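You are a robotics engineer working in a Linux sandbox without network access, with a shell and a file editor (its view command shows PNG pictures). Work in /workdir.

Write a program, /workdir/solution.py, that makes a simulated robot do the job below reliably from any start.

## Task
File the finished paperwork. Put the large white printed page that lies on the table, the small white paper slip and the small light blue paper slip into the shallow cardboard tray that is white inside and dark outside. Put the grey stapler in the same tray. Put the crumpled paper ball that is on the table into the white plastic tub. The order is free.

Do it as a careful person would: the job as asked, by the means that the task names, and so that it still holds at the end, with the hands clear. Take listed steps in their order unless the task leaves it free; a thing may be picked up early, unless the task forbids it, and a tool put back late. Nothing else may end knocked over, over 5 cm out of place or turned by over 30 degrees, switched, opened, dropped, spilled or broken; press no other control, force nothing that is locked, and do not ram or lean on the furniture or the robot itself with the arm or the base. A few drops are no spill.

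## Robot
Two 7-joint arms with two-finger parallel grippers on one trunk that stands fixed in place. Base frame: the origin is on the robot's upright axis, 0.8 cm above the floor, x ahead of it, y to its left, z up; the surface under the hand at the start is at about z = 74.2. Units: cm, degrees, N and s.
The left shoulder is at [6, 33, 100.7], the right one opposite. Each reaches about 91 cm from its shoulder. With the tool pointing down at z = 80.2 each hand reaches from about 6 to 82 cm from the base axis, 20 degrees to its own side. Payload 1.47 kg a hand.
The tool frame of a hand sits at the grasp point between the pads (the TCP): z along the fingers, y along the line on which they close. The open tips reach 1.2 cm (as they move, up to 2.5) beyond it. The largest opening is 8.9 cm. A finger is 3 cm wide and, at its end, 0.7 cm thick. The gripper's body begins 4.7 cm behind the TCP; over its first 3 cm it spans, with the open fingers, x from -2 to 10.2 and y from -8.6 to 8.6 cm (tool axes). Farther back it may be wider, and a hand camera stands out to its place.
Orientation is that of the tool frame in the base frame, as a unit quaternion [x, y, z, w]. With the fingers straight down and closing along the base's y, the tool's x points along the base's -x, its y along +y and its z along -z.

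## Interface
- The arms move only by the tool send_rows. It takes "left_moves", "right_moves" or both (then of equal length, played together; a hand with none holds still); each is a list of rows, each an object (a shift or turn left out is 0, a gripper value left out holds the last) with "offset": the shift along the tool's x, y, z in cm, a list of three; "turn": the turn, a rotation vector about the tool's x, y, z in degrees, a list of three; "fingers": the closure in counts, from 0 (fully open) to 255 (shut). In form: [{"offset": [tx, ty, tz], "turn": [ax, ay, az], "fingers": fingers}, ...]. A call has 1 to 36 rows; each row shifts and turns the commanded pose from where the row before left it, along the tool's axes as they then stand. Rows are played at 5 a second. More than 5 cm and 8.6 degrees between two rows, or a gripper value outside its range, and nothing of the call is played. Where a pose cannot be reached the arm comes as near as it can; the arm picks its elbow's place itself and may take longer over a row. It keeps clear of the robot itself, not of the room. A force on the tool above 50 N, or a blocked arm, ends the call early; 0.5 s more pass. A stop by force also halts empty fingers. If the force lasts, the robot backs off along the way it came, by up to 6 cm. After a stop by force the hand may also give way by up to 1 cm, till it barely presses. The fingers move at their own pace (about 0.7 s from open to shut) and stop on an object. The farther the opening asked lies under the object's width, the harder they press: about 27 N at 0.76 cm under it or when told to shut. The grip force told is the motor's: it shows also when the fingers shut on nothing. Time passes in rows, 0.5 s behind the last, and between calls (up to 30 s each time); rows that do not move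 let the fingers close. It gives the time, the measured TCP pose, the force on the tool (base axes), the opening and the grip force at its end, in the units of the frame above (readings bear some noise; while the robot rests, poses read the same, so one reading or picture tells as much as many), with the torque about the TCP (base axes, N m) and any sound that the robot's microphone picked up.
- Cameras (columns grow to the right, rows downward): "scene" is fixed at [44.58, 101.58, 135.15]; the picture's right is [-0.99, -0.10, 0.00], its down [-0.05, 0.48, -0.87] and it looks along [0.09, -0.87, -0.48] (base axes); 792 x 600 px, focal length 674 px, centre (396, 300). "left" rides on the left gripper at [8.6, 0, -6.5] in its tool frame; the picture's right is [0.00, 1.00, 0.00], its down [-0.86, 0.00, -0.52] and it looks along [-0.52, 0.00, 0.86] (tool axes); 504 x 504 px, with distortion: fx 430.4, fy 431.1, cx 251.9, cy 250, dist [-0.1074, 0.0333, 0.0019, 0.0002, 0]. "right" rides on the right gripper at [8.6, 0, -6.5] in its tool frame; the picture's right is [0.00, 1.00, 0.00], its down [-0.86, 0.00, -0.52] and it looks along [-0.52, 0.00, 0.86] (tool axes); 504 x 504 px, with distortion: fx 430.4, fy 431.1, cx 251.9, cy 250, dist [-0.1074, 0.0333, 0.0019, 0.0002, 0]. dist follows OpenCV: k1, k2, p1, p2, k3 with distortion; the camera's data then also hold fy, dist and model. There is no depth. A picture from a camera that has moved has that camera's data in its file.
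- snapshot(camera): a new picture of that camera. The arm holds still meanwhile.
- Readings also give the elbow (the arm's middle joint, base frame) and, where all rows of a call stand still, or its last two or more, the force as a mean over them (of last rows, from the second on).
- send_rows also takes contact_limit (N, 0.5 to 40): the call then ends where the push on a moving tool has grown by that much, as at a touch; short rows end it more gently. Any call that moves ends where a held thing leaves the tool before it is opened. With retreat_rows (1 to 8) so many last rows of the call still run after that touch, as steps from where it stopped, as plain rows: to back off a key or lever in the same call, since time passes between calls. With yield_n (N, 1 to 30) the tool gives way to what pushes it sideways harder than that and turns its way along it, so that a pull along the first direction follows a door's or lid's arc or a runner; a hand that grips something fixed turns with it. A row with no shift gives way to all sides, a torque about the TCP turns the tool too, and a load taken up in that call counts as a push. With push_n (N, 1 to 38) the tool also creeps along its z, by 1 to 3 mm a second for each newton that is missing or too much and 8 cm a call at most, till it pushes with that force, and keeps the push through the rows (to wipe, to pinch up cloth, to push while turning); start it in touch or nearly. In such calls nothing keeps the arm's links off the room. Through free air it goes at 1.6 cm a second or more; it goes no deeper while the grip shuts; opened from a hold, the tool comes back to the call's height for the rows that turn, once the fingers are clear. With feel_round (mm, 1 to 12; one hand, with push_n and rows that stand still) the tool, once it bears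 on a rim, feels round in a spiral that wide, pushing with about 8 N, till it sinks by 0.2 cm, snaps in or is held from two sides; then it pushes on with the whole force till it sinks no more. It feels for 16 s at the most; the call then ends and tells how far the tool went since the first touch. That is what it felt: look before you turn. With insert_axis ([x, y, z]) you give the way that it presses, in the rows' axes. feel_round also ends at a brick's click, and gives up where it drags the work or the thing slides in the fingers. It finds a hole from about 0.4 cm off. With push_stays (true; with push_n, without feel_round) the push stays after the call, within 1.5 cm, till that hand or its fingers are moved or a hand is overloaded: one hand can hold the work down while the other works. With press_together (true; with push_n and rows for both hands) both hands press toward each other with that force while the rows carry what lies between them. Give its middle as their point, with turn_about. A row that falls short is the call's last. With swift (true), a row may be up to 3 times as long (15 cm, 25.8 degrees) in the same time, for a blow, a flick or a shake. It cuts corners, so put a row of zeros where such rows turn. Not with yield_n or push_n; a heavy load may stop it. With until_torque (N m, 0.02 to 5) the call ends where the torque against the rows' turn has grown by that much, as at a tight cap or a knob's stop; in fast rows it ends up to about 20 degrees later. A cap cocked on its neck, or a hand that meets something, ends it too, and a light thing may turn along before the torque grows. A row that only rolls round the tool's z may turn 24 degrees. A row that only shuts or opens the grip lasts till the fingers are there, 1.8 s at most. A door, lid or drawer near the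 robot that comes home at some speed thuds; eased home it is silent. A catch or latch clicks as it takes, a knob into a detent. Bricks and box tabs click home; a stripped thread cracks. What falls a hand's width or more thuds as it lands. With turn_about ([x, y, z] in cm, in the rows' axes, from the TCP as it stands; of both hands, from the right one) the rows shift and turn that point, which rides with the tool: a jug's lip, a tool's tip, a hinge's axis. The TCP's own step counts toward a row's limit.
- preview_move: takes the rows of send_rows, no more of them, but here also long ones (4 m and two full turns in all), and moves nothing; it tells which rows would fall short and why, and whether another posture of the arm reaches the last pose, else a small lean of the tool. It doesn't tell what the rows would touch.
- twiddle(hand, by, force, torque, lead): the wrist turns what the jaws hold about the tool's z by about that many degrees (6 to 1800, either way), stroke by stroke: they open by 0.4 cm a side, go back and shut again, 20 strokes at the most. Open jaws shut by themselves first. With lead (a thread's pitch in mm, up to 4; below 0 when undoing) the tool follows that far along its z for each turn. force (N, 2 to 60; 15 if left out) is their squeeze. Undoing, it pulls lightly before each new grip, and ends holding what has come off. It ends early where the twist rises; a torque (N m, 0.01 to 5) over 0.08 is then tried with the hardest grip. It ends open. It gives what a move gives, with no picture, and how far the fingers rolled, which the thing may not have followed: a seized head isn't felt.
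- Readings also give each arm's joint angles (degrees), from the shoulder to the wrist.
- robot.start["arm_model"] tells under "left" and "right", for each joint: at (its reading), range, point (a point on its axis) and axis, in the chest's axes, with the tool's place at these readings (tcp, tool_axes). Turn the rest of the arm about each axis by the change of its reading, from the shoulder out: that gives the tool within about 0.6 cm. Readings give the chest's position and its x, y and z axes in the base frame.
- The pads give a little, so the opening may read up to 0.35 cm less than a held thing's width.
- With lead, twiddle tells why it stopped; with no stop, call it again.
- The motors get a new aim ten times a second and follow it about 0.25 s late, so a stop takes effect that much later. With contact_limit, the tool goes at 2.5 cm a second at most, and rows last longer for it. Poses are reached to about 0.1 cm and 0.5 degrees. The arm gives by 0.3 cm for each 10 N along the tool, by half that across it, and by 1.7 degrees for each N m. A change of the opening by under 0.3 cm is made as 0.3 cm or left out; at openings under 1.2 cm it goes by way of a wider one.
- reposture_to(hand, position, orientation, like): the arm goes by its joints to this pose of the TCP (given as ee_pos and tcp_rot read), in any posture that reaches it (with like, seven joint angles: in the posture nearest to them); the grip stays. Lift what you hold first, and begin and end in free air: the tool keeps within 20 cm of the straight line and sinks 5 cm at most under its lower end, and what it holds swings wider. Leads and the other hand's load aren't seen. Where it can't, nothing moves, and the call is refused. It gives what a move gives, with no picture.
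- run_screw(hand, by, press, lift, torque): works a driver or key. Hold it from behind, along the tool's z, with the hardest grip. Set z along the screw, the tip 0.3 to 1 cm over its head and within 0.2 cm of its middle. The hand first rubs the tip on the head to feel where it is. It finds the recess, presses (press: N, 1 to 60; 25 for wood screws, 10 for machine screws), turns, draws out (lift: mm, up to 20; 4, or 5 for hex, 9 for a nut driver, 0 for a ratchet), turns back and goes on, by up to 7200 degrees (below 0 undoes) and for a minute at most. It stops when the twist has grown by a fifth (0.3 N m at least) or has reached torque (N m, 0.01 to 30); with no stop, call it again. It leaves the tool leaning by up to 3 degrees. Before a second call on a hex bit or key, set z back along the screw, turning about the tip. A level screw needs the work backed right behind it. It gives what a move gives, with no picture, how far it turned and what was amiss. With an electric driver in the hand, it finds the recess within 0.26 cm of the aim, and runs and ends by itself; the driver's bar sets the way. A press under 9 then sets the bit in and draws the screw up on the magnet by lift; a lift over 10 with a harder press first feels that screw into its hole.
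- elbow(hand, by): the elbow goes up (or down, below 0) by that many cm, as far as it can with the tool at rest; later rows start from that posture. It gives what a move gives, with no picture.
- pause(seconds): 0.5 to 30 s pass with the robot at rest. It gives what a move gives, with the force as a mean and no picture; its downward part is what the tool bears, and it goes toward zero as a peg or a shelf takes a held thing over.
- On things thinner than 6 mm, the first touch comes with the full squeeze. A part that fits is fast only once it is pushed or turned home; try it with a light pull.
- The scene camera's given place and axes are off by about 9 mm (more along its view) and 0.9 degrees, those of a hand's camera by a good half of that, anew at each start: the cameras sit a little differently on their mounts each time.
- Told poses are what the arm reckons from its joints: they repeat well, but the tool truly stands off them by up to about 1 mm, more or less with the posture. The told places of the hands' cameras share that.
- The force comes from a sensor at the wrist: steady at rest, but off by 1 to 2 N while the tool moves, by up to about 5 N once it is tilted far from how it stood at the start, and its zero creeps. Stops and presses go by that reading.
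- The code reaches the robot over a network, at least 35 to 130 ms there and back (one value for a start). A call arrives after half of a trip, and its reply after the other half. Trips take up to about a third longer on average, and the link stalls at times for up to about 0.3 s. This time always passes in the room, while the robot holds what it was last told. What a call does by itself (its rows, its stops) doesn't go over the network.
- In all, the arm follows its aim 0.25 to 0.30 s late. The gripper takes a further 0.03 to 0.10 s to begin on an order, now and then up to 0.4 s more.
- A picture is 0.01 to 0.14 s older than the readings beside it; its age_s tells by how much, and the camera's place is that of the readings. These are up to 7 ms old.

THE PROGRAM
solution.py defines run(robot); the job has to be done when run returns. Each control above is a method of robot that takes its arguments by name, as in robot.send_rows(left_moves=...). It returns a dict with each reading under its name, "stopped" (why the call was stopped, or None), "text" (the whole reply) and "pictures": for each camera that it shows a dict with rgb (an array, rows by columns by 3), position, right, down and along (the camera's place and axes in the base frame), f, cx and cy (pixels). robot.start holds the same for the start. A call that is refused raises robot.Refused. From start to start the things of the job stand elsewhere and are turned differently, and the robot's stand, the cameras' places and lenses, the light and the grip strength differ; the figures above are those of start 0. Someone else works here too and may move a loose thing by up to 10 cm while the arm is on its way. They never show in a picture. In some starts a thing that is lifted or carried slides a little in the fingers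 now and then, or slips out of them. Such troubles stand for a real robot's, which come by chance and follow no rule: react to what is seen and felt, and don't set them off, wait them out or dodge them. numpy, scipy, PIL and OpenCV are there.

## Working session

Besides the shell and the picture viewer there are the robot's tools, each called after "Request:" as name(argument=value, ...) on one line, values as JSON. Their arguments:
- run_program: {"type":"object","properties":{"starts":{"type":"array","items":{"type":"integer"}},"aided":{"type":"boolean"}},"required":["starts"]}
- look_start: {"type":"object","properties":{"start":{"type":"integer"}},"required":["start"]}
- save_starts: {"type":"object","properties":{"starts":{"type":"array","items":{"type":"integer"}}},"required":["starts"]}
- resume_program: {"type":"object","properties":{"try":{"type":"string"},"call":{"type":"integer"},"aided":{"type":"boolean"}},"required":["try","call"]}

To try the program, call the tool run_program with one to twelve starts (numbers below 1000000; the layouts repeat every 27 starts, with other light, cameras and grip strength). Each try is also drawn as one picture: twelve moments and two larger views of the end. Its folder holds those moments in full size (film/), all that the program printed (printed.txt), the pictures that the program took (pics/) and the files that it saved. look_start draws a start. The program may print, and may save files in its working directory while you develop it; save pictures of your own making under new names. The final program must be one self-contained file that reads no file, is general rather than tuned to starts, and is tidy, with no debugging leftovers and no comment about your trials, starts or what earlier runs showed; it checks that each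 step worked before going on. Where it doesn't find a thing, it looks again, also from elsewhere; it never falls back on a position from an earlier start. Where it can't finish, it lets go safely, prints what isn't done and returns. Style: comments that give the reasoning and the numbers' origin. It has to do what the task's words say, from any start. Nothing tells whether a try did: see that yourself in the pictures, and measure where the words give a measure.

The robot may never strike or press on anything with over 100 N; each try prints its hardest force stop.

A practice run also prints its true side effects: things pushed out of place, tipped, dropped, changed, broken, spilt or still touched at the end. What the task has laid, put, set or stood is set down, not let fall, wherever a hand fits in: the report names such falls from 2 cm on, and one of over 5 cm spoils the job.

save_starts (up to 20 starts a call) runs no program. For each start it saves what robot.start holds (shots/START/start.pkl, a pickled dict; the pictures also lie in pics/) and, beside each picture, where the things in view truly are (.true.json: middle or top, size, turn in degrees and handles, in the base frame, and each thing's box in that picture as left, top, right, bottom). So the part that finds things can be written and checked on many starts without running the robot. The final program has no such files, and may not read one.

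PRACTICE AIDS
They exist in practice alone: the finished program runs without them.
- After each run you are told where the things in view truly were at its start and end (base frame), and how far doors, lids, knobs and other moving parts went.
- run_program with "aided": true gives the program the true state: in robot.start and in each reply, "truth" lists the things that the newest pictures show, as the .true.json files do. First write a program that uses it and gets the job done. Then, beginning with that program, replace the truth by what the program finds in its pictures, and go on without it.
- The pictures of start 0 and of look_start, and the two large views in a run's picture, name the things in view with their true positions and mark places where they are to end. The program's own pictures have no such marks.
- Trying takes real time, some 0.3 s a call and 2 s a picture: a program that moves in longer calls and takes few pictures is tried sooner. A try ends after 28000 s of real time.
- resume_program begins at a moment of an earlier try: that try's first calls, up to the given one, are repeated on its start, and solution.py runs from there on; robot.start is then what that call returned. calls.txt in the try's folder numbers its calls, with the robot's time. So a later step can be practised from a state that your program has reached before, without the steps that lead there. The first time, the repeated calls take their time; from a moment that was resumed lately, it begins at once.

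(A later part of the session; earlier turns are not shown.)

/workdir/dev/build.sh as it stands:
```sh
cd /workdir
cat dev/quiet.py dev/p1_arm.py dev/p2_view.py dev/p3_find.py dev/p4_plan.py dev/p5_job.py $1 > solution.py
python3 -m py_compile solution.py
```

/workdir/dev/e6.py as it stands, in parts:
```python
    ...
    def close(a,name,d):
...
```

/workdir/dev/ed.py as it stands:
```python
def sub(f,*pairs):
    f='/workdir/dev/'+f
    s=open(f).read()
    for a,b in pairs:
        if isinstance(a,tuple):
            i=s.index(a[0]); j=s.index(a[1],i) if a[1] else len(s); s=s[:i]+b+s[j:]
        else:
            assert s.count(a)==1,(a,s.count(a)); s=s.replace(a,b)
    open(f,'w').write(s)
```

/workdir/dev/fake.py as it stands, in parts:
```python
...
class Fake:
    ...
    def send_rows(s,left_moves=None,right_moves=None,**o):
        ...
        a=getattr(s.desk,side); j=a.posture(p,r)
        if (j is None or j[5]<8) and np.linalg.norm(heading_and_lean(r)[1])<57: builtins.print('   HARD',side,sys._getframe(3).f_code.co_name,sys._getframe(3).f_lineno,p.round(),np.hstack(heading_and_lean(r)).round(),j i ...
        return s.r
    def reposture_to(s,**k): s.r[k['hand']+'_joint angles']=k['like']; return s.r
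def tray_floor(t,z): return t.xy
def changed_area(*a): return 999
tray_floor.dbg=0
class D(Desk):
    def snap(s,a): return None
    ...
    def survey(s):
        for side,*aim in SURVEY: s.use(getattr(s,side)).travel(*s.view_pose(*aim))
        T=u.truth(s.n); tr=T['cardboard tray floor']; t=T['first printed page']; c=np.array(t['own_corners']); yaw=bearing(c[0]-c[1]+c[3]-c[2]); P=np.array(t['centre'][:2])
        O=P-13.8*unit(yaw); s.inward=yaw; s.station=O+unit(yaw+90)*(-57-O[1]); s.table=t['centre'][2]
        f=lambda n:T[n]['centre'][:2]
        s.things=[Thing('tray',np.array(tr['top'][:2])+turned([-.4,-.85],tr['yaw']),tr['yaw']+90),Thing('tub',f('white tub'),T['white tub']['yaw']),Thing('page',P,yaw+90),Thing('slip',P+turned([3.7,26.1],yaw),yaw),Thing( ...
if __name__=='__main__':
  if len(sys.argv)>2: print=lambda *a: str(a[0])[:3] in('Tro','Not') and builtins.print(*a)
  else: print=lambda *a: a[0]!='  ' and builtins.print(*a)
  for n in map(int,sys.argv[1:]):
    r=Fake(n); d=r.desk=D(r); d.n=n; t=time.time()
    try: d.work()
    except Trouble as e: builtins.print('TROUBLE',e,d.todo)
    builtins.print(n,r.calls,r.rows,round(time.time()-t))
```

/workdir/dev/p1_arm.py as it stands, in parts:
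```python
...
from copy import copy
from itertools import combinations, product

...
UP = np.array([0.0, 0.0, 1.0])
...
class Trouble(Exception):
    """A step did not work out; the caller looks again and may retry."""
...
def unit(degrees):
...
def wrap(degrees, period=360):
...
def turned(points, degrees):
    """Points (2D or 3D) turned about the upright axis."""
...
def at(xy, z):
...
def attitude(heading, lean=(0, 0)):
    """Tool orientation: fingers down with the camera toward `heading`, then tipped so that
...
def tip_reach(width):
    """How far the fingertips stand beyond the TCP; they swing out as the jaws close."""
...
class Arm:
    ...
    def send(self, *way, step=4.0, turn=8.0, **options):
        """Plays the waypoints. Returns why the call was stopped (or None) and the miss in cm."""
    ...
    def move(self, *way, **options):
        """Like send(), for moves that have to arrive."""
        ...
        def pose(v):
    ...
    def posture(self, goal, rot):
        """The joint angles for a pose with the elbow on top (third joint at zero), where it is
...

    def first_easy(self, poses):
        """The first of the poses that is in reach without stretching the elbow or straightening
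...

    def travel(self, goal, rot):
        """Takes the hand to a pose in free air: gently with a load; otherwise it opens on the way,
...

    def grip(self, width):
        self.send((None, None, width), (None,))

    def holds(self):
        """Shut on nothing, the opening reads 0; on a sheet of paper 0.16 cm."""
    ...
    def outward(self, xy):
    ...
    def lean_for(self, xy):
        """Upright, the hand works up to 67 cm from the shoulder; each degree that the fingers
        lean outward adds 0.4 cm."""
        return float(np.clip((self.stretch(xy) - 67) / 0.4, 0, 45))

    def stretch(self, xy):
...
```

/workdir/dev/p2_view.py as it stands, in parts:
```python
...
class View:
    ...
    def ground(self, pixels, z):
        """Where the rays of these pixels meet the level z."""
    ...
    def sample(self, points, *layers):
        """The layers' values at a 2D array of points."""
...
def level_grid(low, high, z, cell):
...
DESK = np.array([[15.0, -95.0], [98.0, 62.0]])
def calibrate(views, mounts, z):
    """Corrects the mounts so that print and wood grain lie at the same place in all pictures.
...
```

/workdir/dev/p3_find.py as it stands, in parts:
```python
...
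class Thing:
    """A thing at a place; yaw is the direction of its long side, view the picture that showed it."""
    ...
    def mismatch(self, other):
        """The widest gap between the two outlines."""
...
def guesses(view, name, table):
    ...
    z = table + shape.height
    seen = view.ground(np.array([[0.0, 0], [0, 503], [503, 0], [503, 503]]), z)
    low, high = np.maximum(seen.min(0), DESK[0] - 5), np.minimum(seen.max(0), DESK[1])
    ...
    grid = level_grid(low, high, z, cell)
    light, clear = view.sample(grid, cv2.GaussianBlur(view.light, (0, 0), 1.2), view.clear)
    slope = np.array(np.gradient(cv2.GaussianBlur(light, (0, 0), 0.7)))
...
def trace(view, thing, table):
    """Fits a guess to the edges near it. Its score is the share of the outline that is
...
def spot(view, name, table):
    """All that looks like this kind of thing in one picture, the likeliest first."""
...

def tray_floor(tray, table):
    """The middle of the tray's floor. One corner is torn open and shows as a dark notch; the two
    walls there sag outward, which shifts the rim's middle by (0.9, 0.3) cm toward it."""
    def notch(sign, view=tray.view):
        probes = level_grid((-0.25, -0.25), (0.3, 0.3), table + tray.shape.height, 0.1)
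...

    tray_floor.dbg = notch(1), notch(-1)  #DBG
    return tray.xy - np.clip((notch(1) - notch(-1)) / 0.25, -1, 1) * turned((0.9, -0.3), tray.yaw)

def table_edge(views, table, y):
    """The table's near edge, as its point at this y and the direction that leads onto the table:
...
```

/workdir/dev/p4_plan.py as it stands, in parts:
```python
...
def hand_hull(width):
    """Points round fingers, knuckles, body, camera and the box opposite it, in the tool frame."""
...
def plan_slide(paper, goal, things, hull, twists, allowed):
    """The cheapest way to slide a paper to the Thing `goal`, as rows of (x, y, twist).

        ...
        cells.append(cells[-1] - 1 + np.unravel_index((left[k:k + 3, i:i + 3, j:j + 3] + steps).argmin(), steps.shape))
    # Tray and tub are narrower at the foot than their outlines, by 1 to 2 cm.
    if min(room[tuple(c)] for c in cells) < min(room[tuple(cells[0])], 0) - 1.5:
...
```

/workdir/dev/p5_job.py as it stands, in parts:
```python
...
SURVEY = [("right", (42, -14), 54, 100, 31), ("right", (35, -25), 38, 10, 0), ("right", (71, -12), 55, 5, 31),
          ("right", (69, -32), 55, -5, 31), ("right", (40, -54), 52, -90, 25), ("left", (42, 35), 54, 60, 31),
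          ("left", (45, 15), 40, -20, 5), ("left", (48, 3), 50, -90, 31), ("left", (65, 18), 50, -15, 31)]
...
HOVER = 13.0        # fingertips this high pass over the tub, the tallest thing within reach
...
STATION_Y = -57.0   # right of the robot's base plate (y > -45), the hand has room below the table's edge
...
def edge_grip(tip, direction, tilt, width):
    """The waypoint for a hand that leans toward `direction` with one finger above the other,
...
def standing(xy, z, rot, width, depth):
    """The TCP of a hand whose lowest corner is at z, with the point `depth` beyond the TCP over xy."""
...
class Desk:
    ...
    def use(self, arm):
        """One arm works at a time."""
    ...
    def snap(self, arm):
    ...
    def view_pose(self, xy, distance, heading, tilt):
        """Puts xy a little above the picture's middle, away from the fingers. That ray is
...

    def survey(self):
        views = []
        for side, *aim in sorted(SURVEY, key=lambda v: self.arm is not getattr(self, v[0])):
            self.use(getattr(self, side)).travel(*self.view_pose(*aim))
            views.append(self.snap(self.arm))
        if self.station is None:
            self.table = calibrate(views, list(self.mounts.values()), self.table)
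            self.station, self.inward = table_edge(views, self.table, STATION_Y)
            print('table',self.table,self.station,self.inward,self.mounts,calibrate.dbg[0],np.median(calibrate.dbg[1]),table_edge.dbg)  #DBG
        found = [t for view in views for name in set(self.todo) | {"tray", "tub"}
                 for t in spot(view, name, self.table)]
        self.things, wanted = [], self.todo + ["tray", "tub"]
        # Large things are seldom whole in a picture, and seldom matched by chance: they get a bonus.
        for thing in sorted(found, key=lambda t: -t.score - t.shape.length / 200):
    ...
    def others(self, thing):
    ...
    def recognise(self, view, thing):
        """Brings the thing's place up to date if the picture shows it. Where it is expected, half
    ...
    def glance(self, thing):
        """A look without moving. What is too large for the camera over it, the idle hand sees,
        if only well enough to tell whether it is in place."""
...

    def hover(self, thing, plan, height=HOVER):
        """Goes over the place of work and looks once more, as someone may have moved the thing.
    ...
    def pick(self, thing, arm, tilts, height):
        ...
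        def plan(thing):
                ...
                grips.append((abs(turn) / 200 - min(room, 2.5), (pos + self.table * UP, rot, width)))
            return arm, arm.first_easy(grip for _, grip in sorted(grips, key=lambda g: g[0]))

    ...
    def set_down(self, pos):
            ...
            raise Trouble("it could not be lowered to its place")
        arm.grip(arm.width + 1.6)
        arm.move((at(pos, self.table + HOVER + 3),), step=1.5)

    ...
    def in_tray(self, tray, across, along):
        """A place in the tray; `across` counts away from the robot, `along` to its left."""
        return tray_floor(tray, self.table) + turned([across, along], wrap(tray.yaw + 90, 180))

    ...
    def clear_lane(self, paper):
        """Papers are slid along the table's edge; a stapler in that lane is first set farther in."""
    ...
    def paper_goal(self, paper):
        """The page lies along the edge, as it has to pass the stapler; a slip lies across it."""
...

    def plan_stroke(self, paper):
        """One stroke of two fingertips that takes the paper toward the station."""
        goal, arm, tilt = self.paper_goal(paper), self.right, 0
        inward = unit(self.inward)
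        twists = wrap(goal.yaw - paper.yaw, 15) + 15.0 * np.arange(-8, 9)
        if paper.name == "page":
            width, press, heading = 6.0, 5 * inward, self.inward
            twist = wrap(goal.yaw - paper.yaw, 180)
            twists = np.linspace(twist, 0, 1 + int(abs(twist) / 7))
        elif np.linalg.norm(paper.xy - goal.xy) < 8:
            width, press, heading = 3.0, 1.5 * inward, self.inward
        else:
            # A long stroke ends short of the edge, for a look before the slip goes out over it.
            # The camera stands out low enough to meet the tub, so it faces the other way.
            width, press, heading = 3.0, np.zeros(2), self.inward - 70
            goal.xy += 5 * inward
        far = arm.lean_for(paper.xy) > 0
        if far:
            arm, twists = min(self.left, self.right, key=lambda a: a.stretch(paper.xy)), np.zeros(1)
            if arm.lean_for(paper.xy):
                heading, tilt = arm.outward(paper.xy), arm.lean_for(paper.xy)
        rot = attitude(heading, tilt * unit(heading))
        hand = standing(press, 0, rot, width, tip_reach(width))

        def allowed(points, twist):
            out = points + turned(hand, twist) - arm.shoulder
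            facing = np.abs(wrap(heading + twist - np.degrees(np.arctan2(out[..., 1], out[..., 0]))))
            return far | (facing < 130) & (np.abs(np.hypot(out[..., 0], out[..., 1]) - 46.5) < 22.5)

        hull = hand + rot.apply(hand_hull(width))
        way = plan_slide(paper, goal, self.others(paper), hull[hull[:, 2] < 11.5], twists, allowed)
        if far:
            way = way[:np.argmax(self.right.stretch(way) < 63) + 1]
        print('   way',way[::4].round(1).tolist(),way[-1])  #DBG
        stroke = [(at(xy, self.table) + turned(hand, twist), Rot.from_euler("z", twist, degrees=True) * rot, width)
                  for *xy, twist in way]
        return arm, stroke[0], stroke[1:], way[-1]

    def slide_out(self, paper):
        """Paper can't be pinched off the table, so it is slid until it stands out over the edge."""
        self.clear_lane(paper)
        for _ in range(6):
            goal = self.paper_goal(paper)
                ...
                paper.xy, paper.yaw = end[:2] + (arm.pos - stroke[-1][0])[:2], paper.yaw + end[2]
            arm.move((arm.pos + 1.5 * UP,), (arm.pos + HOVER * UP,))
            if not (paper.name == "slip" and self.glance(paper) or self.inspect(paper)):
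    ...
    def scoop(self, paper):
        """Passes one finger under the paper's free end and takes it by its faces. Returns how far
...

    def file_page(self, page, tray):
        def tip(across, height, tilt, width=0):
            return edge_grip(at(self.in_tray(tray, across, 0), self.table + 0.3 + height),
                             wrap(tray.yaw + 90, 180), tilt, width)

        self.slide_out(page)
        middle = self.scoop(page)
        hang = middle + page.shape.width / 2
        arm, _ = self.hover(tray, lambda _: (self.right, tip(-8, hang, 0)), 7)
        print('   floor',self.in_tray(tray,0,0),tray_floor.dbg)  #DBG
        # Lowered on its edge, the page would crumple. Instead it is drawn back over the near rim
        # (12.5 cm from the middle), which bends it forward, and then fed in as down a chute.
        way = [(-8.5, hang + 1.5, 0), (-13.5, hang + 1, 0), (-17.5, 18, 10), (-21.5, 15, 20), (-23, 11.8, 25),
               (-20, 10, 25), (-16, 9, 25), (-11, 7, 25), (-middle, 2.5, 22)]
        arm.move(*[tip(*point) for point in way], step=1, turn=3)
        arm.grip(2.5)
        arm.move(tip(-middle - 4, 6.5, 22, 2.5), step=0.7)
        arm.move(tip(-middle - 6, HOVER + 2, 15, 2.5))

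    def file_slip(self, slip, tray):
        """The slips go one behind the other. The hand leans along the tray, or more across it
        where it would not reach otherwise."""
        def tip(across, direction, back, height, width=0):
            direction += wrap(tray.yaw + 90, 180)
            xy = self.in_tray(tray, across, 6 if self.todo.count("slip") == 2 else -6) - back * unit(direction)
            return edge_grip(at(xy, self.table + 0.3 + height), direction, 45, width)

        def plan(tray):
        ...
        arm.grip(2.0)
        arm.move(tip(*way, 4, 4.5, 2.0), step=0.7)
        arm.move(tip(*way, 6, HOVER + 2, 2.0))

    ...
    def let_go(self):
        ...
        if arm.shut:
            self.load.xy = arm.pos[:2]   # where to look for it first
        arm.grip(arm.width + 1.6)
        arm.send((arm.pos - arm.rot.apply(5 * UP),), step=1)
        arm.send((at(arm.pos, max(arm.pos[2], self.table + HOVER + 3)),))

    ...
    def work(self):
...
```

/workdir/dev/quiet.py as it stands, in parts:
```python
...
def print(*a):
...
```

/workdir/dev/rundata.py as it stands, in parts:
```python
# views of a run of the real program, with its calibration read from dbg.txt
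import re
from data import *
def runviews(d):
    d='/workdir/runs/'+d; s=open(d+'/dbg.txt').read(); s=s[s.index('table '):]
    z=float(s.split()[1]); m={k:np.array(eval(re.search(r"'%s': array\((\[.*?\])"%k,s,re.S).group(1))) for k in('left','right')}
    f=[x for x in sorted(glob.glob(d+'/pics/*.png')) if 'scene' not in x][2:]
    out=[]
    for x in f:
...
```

View /tmp/m.png

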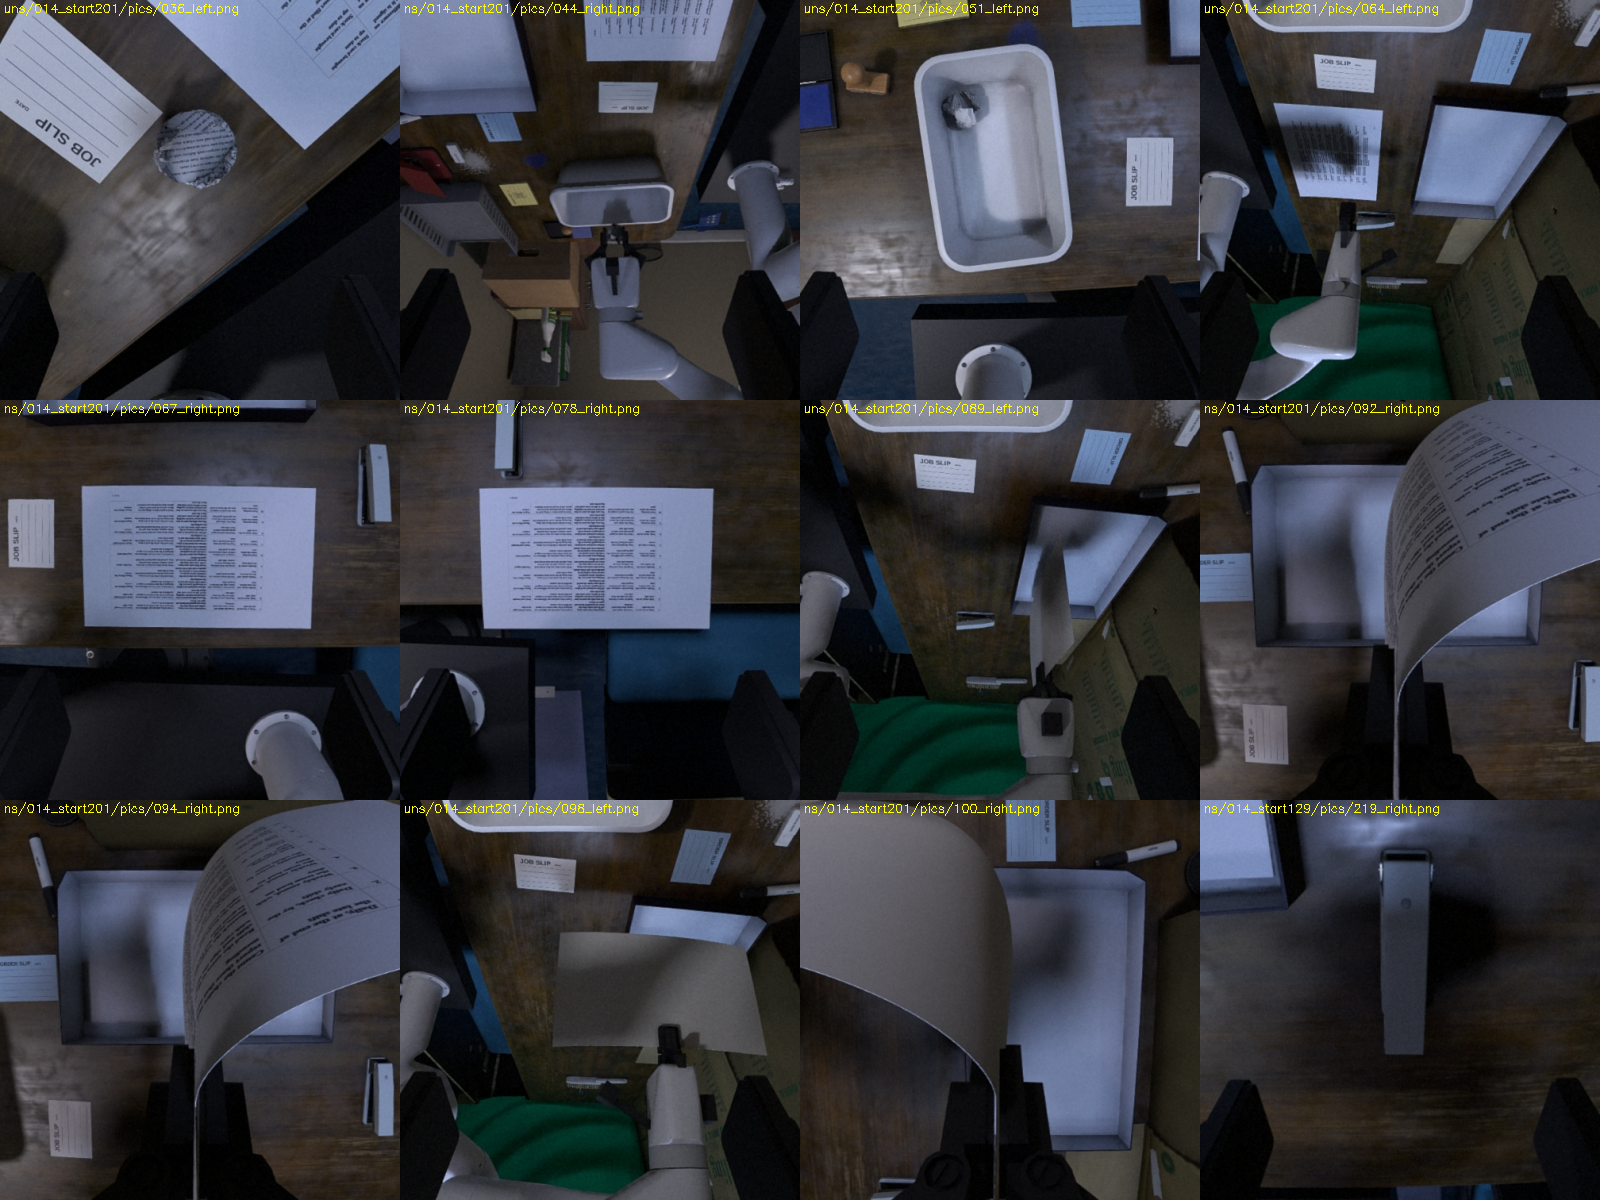

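```bash
cd /workdir/dev && cat > t_cal2.py <<'EOF'
from rundata import *
T={129:((34.1,-27.3),(36.1,28.5)),200:((47.9,-13.7),(54.8,30.5)),201:((36.5,-17.9),(41.6,32.0)),202:((43,-17.5),(54.9,32.7)),203:((37.9,-33.3),(34.9,18)),204:((33.8,-24.7),(33.6,32.6)),205:((33.9,-20.7),(31.5,36)),206:((34.1,-37.7),(47.6,9.1))}
for n in map(int,sys.argv[1:]):
    V,z=runviews(f'014_start{n}'); W=[v for v in V if v.pose()[1][2,2]>-0.62]
    wr=[v for v in W if 'right' in v.name][0]; wl=[v for v in W if 'left' in v.name][0]
    m=[wl.mount,wr.mount]
    for views in (V[:9],V[:9]+[wl,wr]):
        for x in m: x[:]=0
        z=calibrate(views,m,75.)
        def best(name,vs): return max((t for v in vs for t in spot(v,name,z)),key=lambda t:t.score)
        tr=best('tray',V[9:22]if 0 else [v for v in V[9:18] if v not in W]); wt=best('tray',[wl])
        print(n,len(views),calibrate.dbg[0],round(z,2),'watch page',best('page',[wl]).xy-T[n][0],'tub',best('tub',[wr]).xy-T[n][1],'tray',wt.xy-tr.xy,round(wrap(wt.yaw-tr.yaw,180),1),round(wt.score,2),'| own page',best('page',V[:5]).xy-T[n][0],'tub',best('tub',V[9:10]).xy-T[n][1])
EOF
(python3 t_cal2.py 129 200 201 202 > /tmp/a & python3 t_cal2.py 203 204 205 206 > /tmp/b; wait); cat /tmp/a /tmp/b
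```

```text
Traceback (most recent call last):
  File "/workdir/dev/t_cal2.py", line 11, in <module>
    tr=best('tray',V[9:22]if 0 else [v for v in V[9:18] if v not in W]); wt=best('tray',[wl])
                                                                            ~~~~^^^^^^^^^^^^^
  File "/workdir/dev/t_cal2.py", line 10, in best
    def best(name,vs): return max((t for v in vs for t in spot(v,name,z)),key=lambda t:t.score)
                              ~~~^^^^^^^^^^^^^^^^^^^^^^^^^^^^^^^^^^^^^^^^^^^^^^^^^^^^^^^^^^^^^^
ValueError: max() iterable argument is empty
Traceback (most recent call last):
  File "/workdir/dev/t_cal2.py", line 11, in <module>
    tr=best('tray',V[9:22]if 0 else [v for v in V[9:18] if v not in W]); wt=best('tray',[wl])
                                                                            ~~~~^^^^^^^^^^^^^
  File "/workdir/dev/t_cal2.py", line 10, in best
    def best(name,vs): return max((t for v in vs for t in spot(v,name,z)),key=lambda t:t.score)
                              ~~~^^^^^^^^^^^^^^^^^^^^^^^^^^^^^^^^^^^^^^^^^^^^^^^^^^^^^^^^^^^^^^
ValueError: max() iterable argument is empty
```

```bash
cd /workdir/dev && python3 - <<'EOF'
from ed import sub
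sub('p3_find.py',(('    seen = view.ground(np.array([[0.0','    light, clear = view.sample(grid, cv2.Gau'),'''    desk = level_grid(DESK[0] - 5, DESK[1], z, 2.0)
    seen = desk[view.sample(desk, view.clear)[0] > 0.5]
    if len(seen) < 20:
        return []
    grid = level_grid(seen.min(0) - 1, seen.max(0) + 1, z, cell)
'''))
EOF
(python3 t_cal2.py 129 200 201 202 > /tmp/a & python3 t_cal2.py 203 204 205 206 > /tmp/b; wait); cat /tmp/a /tmp/b
```

```text
129 9 23 74.58 watch page [-0.52 -0.26] tub [0.27 0.19] tray [-0.64  0.18] 0.6 0.88 | own page [0.14 0.09] tub [-0.09  0.11]
129 11 39 74.57 watch page [0.14 0.1 ] tub [ 0.21 -0.02] tray [0.02 0.07] 0.6 0.9 | own page [0.14 0.09] tub [-0.07  0.05]
200 9 23 74.27 watch page [-0.32 -0.31] tub [ 0.01 -0.31] tray [-0.3  -0.52] 0.9 0.64 | own page [-0.02 -0.07] tub [ 0.03 -0.14]
200 11 37 74.34 watch page [-0.07 -0.05] tub [ 0.02 -0.36] tray [-0.07  0.1 ] 1.0 0.75 | own page [-0.03 -0.1 ] tub [ 0.03 -0.11]
201 9 23 74.48 watch page [ 0.95 -0.27] tub [-0.15 -0.14] tray [-33.72  -3.19] -0.1 0.59 | own page [-0.02 -0.01] tub [ 0.07 -0.27]
201 11 40 74.47 watch page [-0.03  0.06] tub [-0.08 -0.23] tray [0.05 0.18] 0.3 0.9 | own page [-0.06 -0.  ] tub [ 0.08 -0.15]
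202 9 24 74.22 watch page [-0.56  0.1 ] tub [-0.07 -0.19] tray [-0.53  0.39] 0.4 0.86 | own page [-0.16  0.04] tub [-0.11 -0.02]
202 11 39 74.21 watch page [-0.17  0.08] tub [-0.11 -0.64] tray [-0.12  0.33] 0.9 0.86 | own page [-0.16  0.05] tub [-0.1   0.02]
203 9 21 75.88 watch page [0.05 0.45] tub [ 0.04 -0.13] tray [-0.09  0.59] 1.0 0.83 | own page [0.06 0.02] tub [-0.    0.06]
203 11 35 75.86 watch page [0.04 0.19] tub [ 0.05 -0.12] tray [-0.04  0.47] 1.1 0.76 | own page [0.06 0.02] tub [-0.01  0.07]
204 9 23 75.76 watch page [-0.19  0.54] tub [ 0.12 -0.17] tray [-0.46  0.77] -0.2 0.81 | own page [0.03 0.06] tub [-0.05  0.08]
204 11 39 75.75 watch page [0.15 0.31] tub [ 0.05 -0.13] tray [-0.1   0.51] -0.1 0.69 | own page [0.04 0.06] tub [-0.03  0.07]
205 9 22 75.41 watch page [0.15 0.1 ] tub [-0.09 -0.28] tray [0.19 0.23] 0.4 0.86 | own page [-0.04  0.03] tub [-0.12 -0.07]
205 11 39 75.4 watch page [-0.03  0.06] tub [-0.09 -0.2 ] tray [-0.01  0.25] 0.5 0.86 | own page [-0.04  0.02] tub [-0.12 -0.06]
206 9 23 75.96 watch page [-0.05  0.17] tub [0.06 0.  ] tray [-0.04  0.29] 0.6 0.86 | own page [0.02 0.08] tub [-0.    0.07]
206 11 36 75.97 watch page [0.04 0.13] tub [ 0.05 -0.03] tray [0.07 0.24] 0.8 0.83 | own page [0.02 0.08] tub [-0.    0.08]
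```

```bash
cd /workdir/dev && python3 - <<'EOF'
from ed import sub
sub('p1_arm.py',('''    def holds(self):''','''    def release(self):
        """Opens wide for all but paper: the ball, squeezed to 3.4 cm, springs back to over 5."""
        self.grip(7.5 if self.width > 1 else 2.0)

    def holds(self):'''))
sub('p3_find.py',
(('def tray_floor(tray, table):','    def notch('),'''def floor_offset(tray, table):
    """From the middle of the tray's rim to that of its floor. One corner is torn open and shows as a
    dark notch; the two walls there sag outward, which shifts the rim by (0.9, 0.3) cm toward it."""
'''),
('''    tray_floor.dbg = notch(1), notch(-1)  #DBG
    return tray.xy - np.clip(''','''    return -np.clip('''))
sub('p5_job.py',
(('    def survey(self):','        found = [t for view'),'''    def survey(self):
        views, far = [], {}
        for side, *aim in sorted(SURVEY, key=lambda v: self.arm is not getattr(self, v[0])):
            self.use(getattr(self, side)).travel(*self.view_pose(*aim))
            views.append(self.snap(self.arm))
            if self.station is None and side not in far:
                far[side] = self.snap(self.idle)
        if self.station is None:
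            # Only with the far views can a camera's turn be told well from its shift.
            self.table = calibrate(views + list(far.values()), list(self.mounts.values()), self.table)
            self.station, self.inward = table_edge(views, self.table, STATION_Y)
            print('table',self.table,self.station,self.inward,self.mounts,calibrate.dbg[0],np.median(calibrate.dbg[1]),table_edge.dbg)  #DBG
'''),
(('        """A look without moving.','    def hover('),'''        """A look without moving. What is too large for the camera over it, the idle hand sees; as
        that view is only good to half a centimetre, it corrects nothing under a whole one."""
        view = self.snap(self.idle if thing.large else self.arm)
        if thing.large:
            seen = trace(view, thing, self.table)
            print('   watch',thing.name,round(seen.score,2),round(seen.mismatch(thing),2),*(seen.xy-thing.xy).round(2))  #DBG
            if seen.score > 0.52 and seen.mismatch(thing) < 1.0:
                return True
        return self.recognise(view, thing)

'''),
('''        arm.grip(arm.width + 1.6)
        arm.move((at(pos, self.table + HOVER + 3),)''','''        arm.release()
        arm.move((at(pos, self.table + HOVER + 3),)'''),
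('''        return tray_floor(tray, self.table) + turned([across, along], wrap(tray.yaw + 90, 180))''',
'''        close = self.contents["tray"]
        middle = tray.xy + turned(floor_offset(close, self.table), wrap(tray.yaw - close.yaw, 180))
        return middle + turned([across, along], wrap(tray.yaw + 90, 180))'''),
('''   # where to look for it first
        arm.grip(arm.width + 1.6)
''','''   # where to look for it first
            arm.release()
'''),
(('    def file_page(self','    def file_slip('),'''    def file_page(self, page, tray):
        def tip(lean, across, height, tilt, width=0):
            """To reach a far tray the hand tilts by `lean` at least; the page's lower edge then
            hangs 0.12 cm farther out for each degree."""
            extra = max(lean - tilt, 0)
            return edge_grip(at(self.in_tray(tray, across - 0.12 * extra, 0), self.table + 0.3 + height),
                             wrap(tray.yaw + 90, 180), tilt + extra, width)

        def plan(tray):
            *waypoint, lean = self.right.first_easy((*tip(lean, -8.5, hang + 6.5, 0), lean) for lean in range(0, 33, 4))
            return self.right, waypoint, lean

        self.slide_out(page)
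        middle = self.scoop(page)
        hang = middle + page.shape.width / 2
        arm, _, lean = self.hover(tray, plan, 0)
        print('   floor',self.in_tray(tray,0,0),lean)  #DBG
        # Lowered on its edge, the page would crumple. Instead it is drawn back over the near rim
        # (12.5 cm from the middle), which bends it forward, and then fed in as down a chute.
        way = [(-8.5, hang + 1.5, 0), (-13.5, hang + 1, 0), (-17.5, 18, 10), (-21.5, 15, 20), (-23, 11.8, 25),
               (-20, 10, 25), (-16, 9, 25), (-11, 7, 25), (-middle, 2.5, 22)]
        arm.move(*[tip(lean, *point) for point in way], step=1, turn=3)
        arm.grip(2.5)
        arm.move(tip(lean, -middle - 4, 6.5, 22, 2.5), step=0.7)
        arm.move(tip(lean, -middle - 6, HOVER + 2, 15, 2.5))

'''))
sub('fake.py',('def tray_floor(t,z): return t.xy','def floor_offset(t,z): return np.zeros(2)'),('tray_floor.dbg=0\n',''),
('j is None or j[5]<8)','j is None or j[5]<3 or j[3]<42)'),
("Thing('stapler',P+turned([11.1,-25.9],yaw),yaw)]\n","""Thing('stapler',P+turned([11.1,-25.9],yaw),yaw)]
        if s.seed>26:
            g=np.random.default_rng(s.seed); Q=g.uniform([32,-42],[50,-8]); dy=g.uniform(-9,9)-yaw
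            for t in s.things: t.xy=Q+turned(t.xy-P,dy); t.yaw+=dy
            s.inward=yaw=yaw+dy; O=Q-13.8*unit(yaw); s.station=O+unit(yaw+90)*(-57-O[1]); s.info=(Q.round(),round(yaw))
"""),
('T=u.truth(s.n)','T=u.truth(s.n%27)'),('r=Fake(n); d=r.desk=D(r); d.n=n;',"r=Fake(n%27); d=r.desk=D(r); d.n=d.seed=n; d.info='';"),('round(time.time()-t))','round(time.time()-t),*d.info)'))
EOF
sh build.sh && (python3 fake.py $(seq 27 46) > /tmp/a & python3 fake.py $(seq 47 66) > /tmp/b; wait); cat /tmp/a /tmp/b | cut -c1-160 | uniq | awk '/^[0-9]/{if(f)print; f=0; next} {f=1; print}' | head -70
```

```text
   HARD right slide_out 861 [60. -4. 78.] [23. 25. 11.] [ 26.  33.   0. 117. -26.   3.  29.]
   HARD right file_slip 943 [ 74. -44.  92.] [-6.  5. 45.] None
   HARD right set_down 742 [ 75. -44.  90.] [-7. -0. -0.] [-9. 58. -0. 39. -0. 83. -2.]
27 117 1224 4 [ 45. -31.] -7
   HARD right file_slip 943 [ 74. -27.  93.] [ 8. -7. 45.] None
33 119 1284 4 [ 40. -23.] 7
   HARD right file_slip 943 [ 72. -30.  93.] [ 8. -7. 45.] [-13.  59.   0.  40.  42.  98. -22.]
35 119 1304 4 [ 38. -26.] 8
   HARD right file_slip 943 [ 72. -40.  93.] [ 4. -3. 45.] None
38 119 1231 4 [ 41. -34.] 4
   HARD right file_slip 943 [ 74. -23.  92.] [ 9. -7. 44.] [ -6.  66.  -0.  32.  43.  95. -16.]
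   HARD right set_down 742 [ 78. -23.  90.] [8. 6. 1.] [ 8. 58.  0. 42. -0. 74.  0.]
40 122 1327 4 [ 45. -18.] 8
   HARD right file_slip 940 [ 79. -11.  78.] [-36.  26.  36.] None
   HARD right file_slip 941 [ 79. -11.  78.] [-36.  26.  36.] None
   HARD left slide_out 861 [55.  4. 78.] [-15.  29.  -8.] None
41 123 1341 4 [ 49. -16.] -7
   HARD right file_slip 943 [ 73. -36.  92.] [ 2. -2. 45.] [-17.  60.   0.  41.  42.  95. -22.]
42 119 1244 4 [ 46. -27.] 6
   HARD right file_slip 943 [ 74. -42.  92.] [-8.  6. 45.] [-22.  65.   0.  33.  43.  94. -16.]
   HARD right file_slip 942 [ 71. -52.  82.] [-8.  6. 45.] [-30.  76.   0.  29.  41.  95. -26.]
   HARD right file_slip 943 [ 70. -54.  92.] [-8.  6. 45.] None
   HARD right set_down 742 [ 74. -54.  90.] [-9.  3. -0.] [-17.  59.  -0.  38.   0.  80.  -9.]
43 117 1184 3 [ 44. -41.] -9
   HARD right file_slip 943 [ 71. -34.  93.] [ 9. -7. 44.] [-16.  59.   0.  41.  40. 100. -25.]
45 120 1241 4 [ 42. -24.] 5
   HARD right slide_out 861 [ 63. -10.  78.] [18. 26.  8.] [ 20.  31.   0. 120. -20.   3.  22.]
46 117 1158 4 [ 48. -39.] -4
   HARD left hover 699 [76. 28. 92.] [-4. -0. -0.] [ 4. 56. -0. 40.  0. 84.  0.]
   HARD left pick 732 [76. 28. 92.] [-4. -0. -0.] [ 4. 56.  0. 40.  0. 84.  0.]
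   HARD right set_down 742 [ 78. -22.  92.] [1. 7. 0.] [ 9. 58. -0. 38. -1. 76.  8.]
50 123 1331 4 [ 46. -14.] 1
   HARD right slide_out 861 [61. -6. 79.] [23. 33. 14.] [ 31.  33.   0. 123.  24. -13. -16.]
51 117 1221 4 [ 49. -32.] -4
   HARD right set_down 742 [ 78. -24.  92.] [-5.  6. -1.] [ 8. 59.  0. 38. -1. 78. 13.]
55 123 1360 4 [ 47. -12.] -5
   HARD right file_slip 943 [ 72. -34.  92.] [ 9. -7. 44.] None
56 117 1156 3 [ 45. -41.] 9
   HARD right file_slip 943 [ 74. -20.  93.] [ 7. -6. 45.] [ -3.  61.   0.  39.  44.  90. -15.]
   HARD right file_slip 943 [ 73. -32.  93.] [ 7. -6. 45.] None
   HARD right set_down 742 [ 77. -31.  91.] [6. 2. 0.] [ 1. 60. -0. 35.  0. 83. -5.]
57 119 1249 4 [ 44. -26.] 6
   HARD left hover 699 [ 53. -19.  91.] [-48.  -0.  -0.] [48. 56.  0. 42. -0. 82.  0.]
   HARD left pick 732 [ 53. -19.  91.] [-48.  -0.  -0.] [48. 56. -0. 42. -0. 82.  0.]
   HARD right file_slip 942 [ 70. -52.  82.] [-7.  6. 45.] [-31.  74.   0.  32.  40.  95. -28.]
   HARD right file_slip 943 [ 70. -54.  93.] [-7.  6. 45.] None
60 117 1191 4 [ 38. -41.] -8
   HARD right set_down 742 [ 76. -22.  92.] [5. 0. 0.] [ 9. 63.  0. 29. -0. 88.  4.]
62 122 1372 4 [ 43. -17.] 5
   HARD left slide_out 861 [60. -5. 78.] [-21.  35. -13.] [  45.   49.   -0.   81.  135.  -20. -118.]
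   HARD right file_slip 943 [ 76. -37.  92.] [-7.  5. 45.] [-17.  63.  -0.  37.  44.  90. -14.]
64 122 1327 4 [ 49. -24.] -8
   HARD left slide_out 861 [55.  3. 78.] [-17.  30.  -9.] [  43.   37.   -0.  102.  131.  -18. -110.]
66 122 1331 4 [ 49. -18.] -8
```

```bash
cd /workdir/dev && python3 - <<'EOF'
from ed import sub
sub('p1_arm.py',
('from itertools import combinations, product','from itertools import combinations, product, takewhile'),
(('    def first_easy(','    def travel('),'''    def easy(self, waypoint):
        """Whether it is in reach without stretching the elbow or straightening the wrist (there
        the arm swings about)."""
        joints = self.posture(*waypoint[:2])
        return joints is not None and joints[3] > 50 and joints[5] > 10

    def first_easy(self, waypoints):
        for waypoint in filter(self.easy, waypoints):
            return waypoint
        raise Trouble(f"a place is out of the {self.side} hand's reach")

'''),
('''    def grip(self, width):''','''    def rise(self, z):
        """Up to z, the first 5 cm straight. Far out the reach shrinks with the height, so the
        hand then draws in as well."""
        up = max(z - self.pos[2], 0)
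        goal = self.pos + up * UP
        if self.stretch(goal) > 60 and not self.easy((goal, self.rot)):
            goal -= at(4 * unit(self.outward(goal)), 0)
        self.send((self.pos + min(up, 5) * UP,), (goal,), step=1.7)

    def grip(self, width):'''))
sub('p5_job.py',
('''        arm.move((at(pos, self.table + HOVER + 3),), step=1.5)''','''        arm.rise(self.table + HOVER + 3)'''),
('''        arm.move(tip(*way, 6, HOVER + 2, 2.0))''','''        arm.rise(self.table + HOVER + 3)'''),
('''        arm.send((at(arm.pos, max(arm.pos[2], self.table + HOVER + 3)),))''','''        arm.rise(self.table + HOVER + 3)'''),
('''            arm.move((arm.pos + 1.5 * UP,), (arm.pos + HOVER * UP,))''','''            arm.rise(self.table + HOVER + 3)'''),
('''        if far:
            way = way[:np.argmax(self.right.stretch(way) < 63) + 1]
''',''),
('''        return arm, stroke[0], stroke[1:], way[-1]''','''        if far:
            # It ends where the right hand can take over upright, or the lean has become too much.
            stroke = stroke[:3] + list(takewhile(arm.easy, stroke[3:np.argmax(self.right.stretch(way) < 63) + 1]))
        return arm, stroke[0], stroke[1:], way[len(stroke) - 1]'''),
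('''        self.clear_lane(paper)
        for _ in range(6):''','''        self.clear_lane(paper)
        for _ in range(8):'''))
sub('fake.py',('j[3]<42','j[3]<36'))
EOF
sh build.sh && (python3 fake.py $(seq 27 46) > /tmp/a & python3 fake.py $(seq 47 66) > /tmp/b; wait); cat /tmp/a /tmp/b | cut -c1-160 | uniq | awk '/^[0-9]/{if(f)print; f=0; next} {f=1; print}' | head -70
```

```text
   HARD right file_slip 952 [ 79. -11.  78.] [-36.  26.  36.] None
   HARD right file_slip 953 [ 79. -11.  78.] [-36.  26.  36.] None
41 129 1394 4 [ 49. -16.] -7
   HARD right file_slip 954 [ 71. -52.  82.] [-8.  6. 45.] [-30.  76.   0.  29.  41.  95. -26.]
43 117 1215 4 [ 44. -41.] -9
   HARD right file_slip 954 [ 70. -52.  82.] [-7.  6. 45.] [-31.  74.   0.  32.  40.  95. -28.]
60 117 1220 4 [ 38. -41.] -8
Trouble with the slip: there is no free way for the slip
64 101 1102 3 [ 49. -24.] -8
```

```bash
cd /workdir/dev && cat > /tmp/r.py <<'EOF'
import sys; sys.path.insert(0,'/workdir/dev')
import fake; from fake import *
import builtins; P=builtins.print
fake.print=lambda *a: a[0]!='  ' and P(*a)
o=fake.plan_slide
def ps(paper,goal,things,hull,tw,al):
    try: return o(paper,goal,things,hull,tw,al)
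    except Trouble: P(paper.xy,paper.yaw,[(t.name,t.xy.round(1),round(t.yaw)) for t in things],tw,hull.min(0),hull.max(0)); raise
fake.plan_slide=ps
n=64; r=Fake(n%27); d=r.desk=D(r); d.n=d.seed=n; d.work()
EOF
python3 /tmp/r.py | cut -c1-600 | tail -12
```

```text
   way [[37.5, -57.6, 0.0], [33.5, -57.1, 0.0]] [ 32.52735984 -56.94303385   0.        ]
   sink 0.5
   changed 999
===== slip
   way [[82.7, 3.9, 0.0], [77.9, 1.8, 0.0], [73.8, 1.0, 0.0], [69.7, 0.5, 0.0], [65.2, -2.9, 0.0], [60.7, -6.3, 0.0], [56.2, -9.7, 0.0], [51.7, -13.1, 0.0], [47.2, -16.6, 0.0], [43.0, -20.0, 0.0], [42.1, -23.9, 0.0], [41.6, -27.9, 0.0], [41.0, -31.9, 0.0], [40.5, -35.8, 0.0], [39.9, -39.8, 0.0], [39.4, -43.8, 0.0], [38.8, -47.7, 0.0], [38.3, -51.7, 0.0], [37.8, -55.6, 0.0]] [ 37.48089507 -57.62309905   0.        ]
   sink 0.5
[80.05111992  2.47865135] 83.1827968737228 [('tray', array([ 82.4, -24.4]), 263), ('tub', array([60.4, 18.9]), 168), ('stapler', array([ 56.5, -51.4]), -8)] [0.] [-13.18010766  -5.14932561   0.        ] [ 2.52180334  8.96368346 10.92696651]
Trouble with the slip: there is no free way for the slip
   changed 999
===== stapler
   changed 999
All is put away.
```

```bash
cd /workdir/dev && python3 - <<'EOF'
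from ed import sub
sub('p1_arm.py',('up to 67 cm','up to 68 cm'),('adds 0.4 cm.','adds 0.45 cm.'),('(self.stretch(xy) - 67) / 0.4,','(self.stretch(xy) - 68) / 0.45,'))
sub('p4_plan.py',
('as rows of (x, y, twist).','as rows of (x, y, twist, room).'),
(('    # Tray and tub are narrower',None),'''    way = np.array([(*grid[i, j, :2], twists[k], room[k, i, j]) for k, i, j in cells + cells[-1:]])
    way[0, :3] = *paper.xy, 0
    way[1:-1] = (way[:-2] + way[1:-1] + way[2:]) / 3
    return way
'''))
sub('p5_job.py',
(('    def plan_stroke(','    def slide_out('),'''    def plan_stroke(self, paper):
        """One stroke of two fingertips that takes the paper toward the station. The camera stands
        out low enough to meet the tub, so it faces the other way if that leaves room."""
        arms = [self.right]
        if self.right.lean_for(paper.xy):
            arms = sorted((self.left, self.right), key=lambda a: a.stretch(paper.xy))
        strokes = []
        for turn, arm in product((0,) if paper.large else (-70, -10, 50), arms):
            if arm.lean_for(paper.xy) < 45:
                strokes.append(self.stroke(paper, arm, self.inward + turn))
                if strokes[-1][0] > 0.5:
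                    break
        room, *plan = max(strokes, key=lambda s: s[0], default=[-9])
        # Tray and tub are narrower at the foot than their outlines, by 1 to 3 cm.
        if room < -3:
            raise Trouble("there is no free way to the table's edge")
        return plan

    def stroke(self, paper, arm, heading):
        """The least room on the way, the arm, the first and the further waypoints, and the paper's last place."""
        goal, inward = self.paper_goal(paper), unit(self.inward)
        twists = wrap(goal.yaw - paper.yaw, 15) + 15.0 * np.arange(-8, 9)
        if paper.large:
            width, press, twist = 6.0, 5 * inward, wrap(goal.yaw - paper.yaw, 180)
            twists = np.linspace(twist, 0, 1 + int(abs(twist) / 7))
        elif np.linalg.norm(paper.xy - goal.xy) < 8:
            width, press, heading = 3.0, 1.5 * inward, self.inward
        else:
            # A long stroke ends short of the edge, for a look before the slip goes out over it.
            width, press = 3.0, np.zeros(2)
            goal.xy += 5 * inward
        far, tilt = self.right.lean_for(paper.xy) > 0, arm.lean_for(paper.xy)
        if tilt:
            heading = arm.outward(paper.xy)
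        rot = attitude(heading, tilt * unit(heading))
        hand = standing(press, 0, rot, width, tip_reach(width))

        def allowed(points, twist):
            """Between 24 and 70 cm from the shoulder, and clear of the last joint's end."""
            out = points + turned(hand, twist) - arm.shoulder
            facing = np.abs(wrap(heading + twist - np.degrees(np.arctan2(out[..., 1], out[..., 0]))))
            return far | (facing < 130) & (np.abs(np.hypot(out[..., 0], out[..., 1]) - 47) < 23)

        hull = hand + rot.apply(hand_hull(width))
        way = plan_slide(paper, goal, self.others(paper), hull[hull[:, 2] < 11.5], [0] if far else twists, allowed)
        poses = [(at(xy, self.table) + turned(hand, twist), Rot.from_euler("z", twist, degrees=True) * rot, width)
                 for *xy, twist, _ in way]
        if far:
            # It ends where the right hand can take over upright, or the lean has become too much.
            poses = poses[:4] + list(takewhile(arm.easy, poses[4:np.argmax(self.right.stretch(way) < 63) + 1]))
            way = way[:len(poses)]
        print('   way',arm.side,round(heading),round(tilt),way[::6].round(1).tolist(),way[-1].round(1),way[:,3].min().round(1))  #DBG
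        return way[:, 3].min(), arm, poses[0], poses[1:], way[-1]

'''),
('        arm.move(tip(*way, 4, 4.5, 2.0), step=0.7)','        arm.send(tip(*way, 4, 4.5, 2.0), step=0.7)'))
EOF
sh build.sh && (python3 fake.py $(seq 27 46) 0 1 2 3 4 5 6 7 8 9 10 11 12 13 > /tmp/a & python3 fake.py $(seq 47 66) $(seq 14 26) > /tmp/b; wait); cat /tmp/a /tmp/b | cut -c1-160 | uniq | awk '/^[0-9]/{if(f)print; f=0; next} {f=1; print}' | head -70;  python3 /tmp/r.py | grep way | awk '{print $2,$3,$4,$5,$6,$NF}'
```

```text
   HARD right file_slip 965 [ 79. -11.  78.] [-36.  26.  36.] None
   HARD right file_slip 966 [ 79. -11.  78.] [-36.  26.  36.] None
41 129 1413 4 [ 49. -16.] -7
   HARD right <lambda> 1010 [ 71. -52.  82.] [-8.  6. 45.] [-30.  76.   0.  29.  41.  95. -26.]
43 117 1219 4 [ 44. -41.] -9
   HARD right <lambda> 1010 [ 70. -52.  82.] [-7.  6. 45.] [-31.  74.   0.  32.  40.  95. -28.]
60 117 1225 4 [ 38. -41.] -8
   HARD left hover 708 [68.  0. 92.] [-28.  -0.  -0.] [28. 66.  0. 23.  0. 91.  0.]
   HARD left pick 741 [68.  0. 92.] [-28.  -0.  -0.] [28. 66.  0. 23.  0. 91.  0.]
23 112 1178 4
right -8 0 [[49.0, -24.2, 1.1
right -78 0 [[56.2, 1.1, 3.2
right -8 0 [[37.5, -57.6, 5.7
left -21 31 [[82.7, 3.9, -1.5
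right 26 38 [[82.7, 3.9, 0.7
left -21 24 [[79.3, 4.3, -1.2
right 27 32 [[79.3, 4.3, -0.1
left -21 24 [[79.3, 4.3, -1.2
right 27 32 [[79.3, 4.3, -0.1
left -21 24 [[79.3, 4.3, -1.2
right 27 32 [[79.3, 4.3, -0.1
left -24 10 [[72.1, 3.2, -0.9
right 29 16 [[72.1, 3.2, -0.4
left -24 10 [[72.1, 3.2, -0.9
right 29 16 [[72.1, 3.2, -0.4
left -24 10 [[72.1, 3.2, -0.9
right 29 16 [[72.1, 3.2, -0.4
right -78 0 [[60.9, -4.3, 4.1
right -8 0 [[37.5, -57.6, 5.7
is put away.   away.
```

```bash
cd /workdir/dev && python3 - <<'EOF'
from ed import sub
sub('p5_job.py',('''            return arm, arm.first_easy(grip for _, grip in sorted(grips, key=lambda g: g[0]))''',
'''            grips.sort(key=lambda g: g[0])
            return arm, arm.first_easy(g for _, g in grips if arm.easy((g[0] + HOVER / 2 * UP, g[1])))'''))
EOF
sh build.sh && python3 fake.py 23 50 60
cat > /workdir/dev/sum.sh <<'EOF'
cd /workdir; for d in runs/$1*; do echo "## $d"; grep -nE "Trouble|changed|put away|stopped${2:+|$2}" $d/dbg.txt | sed -E 's/ +/ /g; s/(\.[0-9])[0-9]{3,}/\1/; s/\[.*stopped in row/ stop/; s/changed by as much.*/touch/' | cut -c1-110 | tr '\n' '|'; echo; done
EOF
```

```text
23 112 1177 4
50 123 1364 4 [ 46. -14.] 1
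   HARD right <lambda> 1011 [ 70. -52.  82.] [-7.  6. 45.] [-31.  74.   0.  32.  40.  95. -28.]
60 117 1225 3 [ 38. -41.] -8
```

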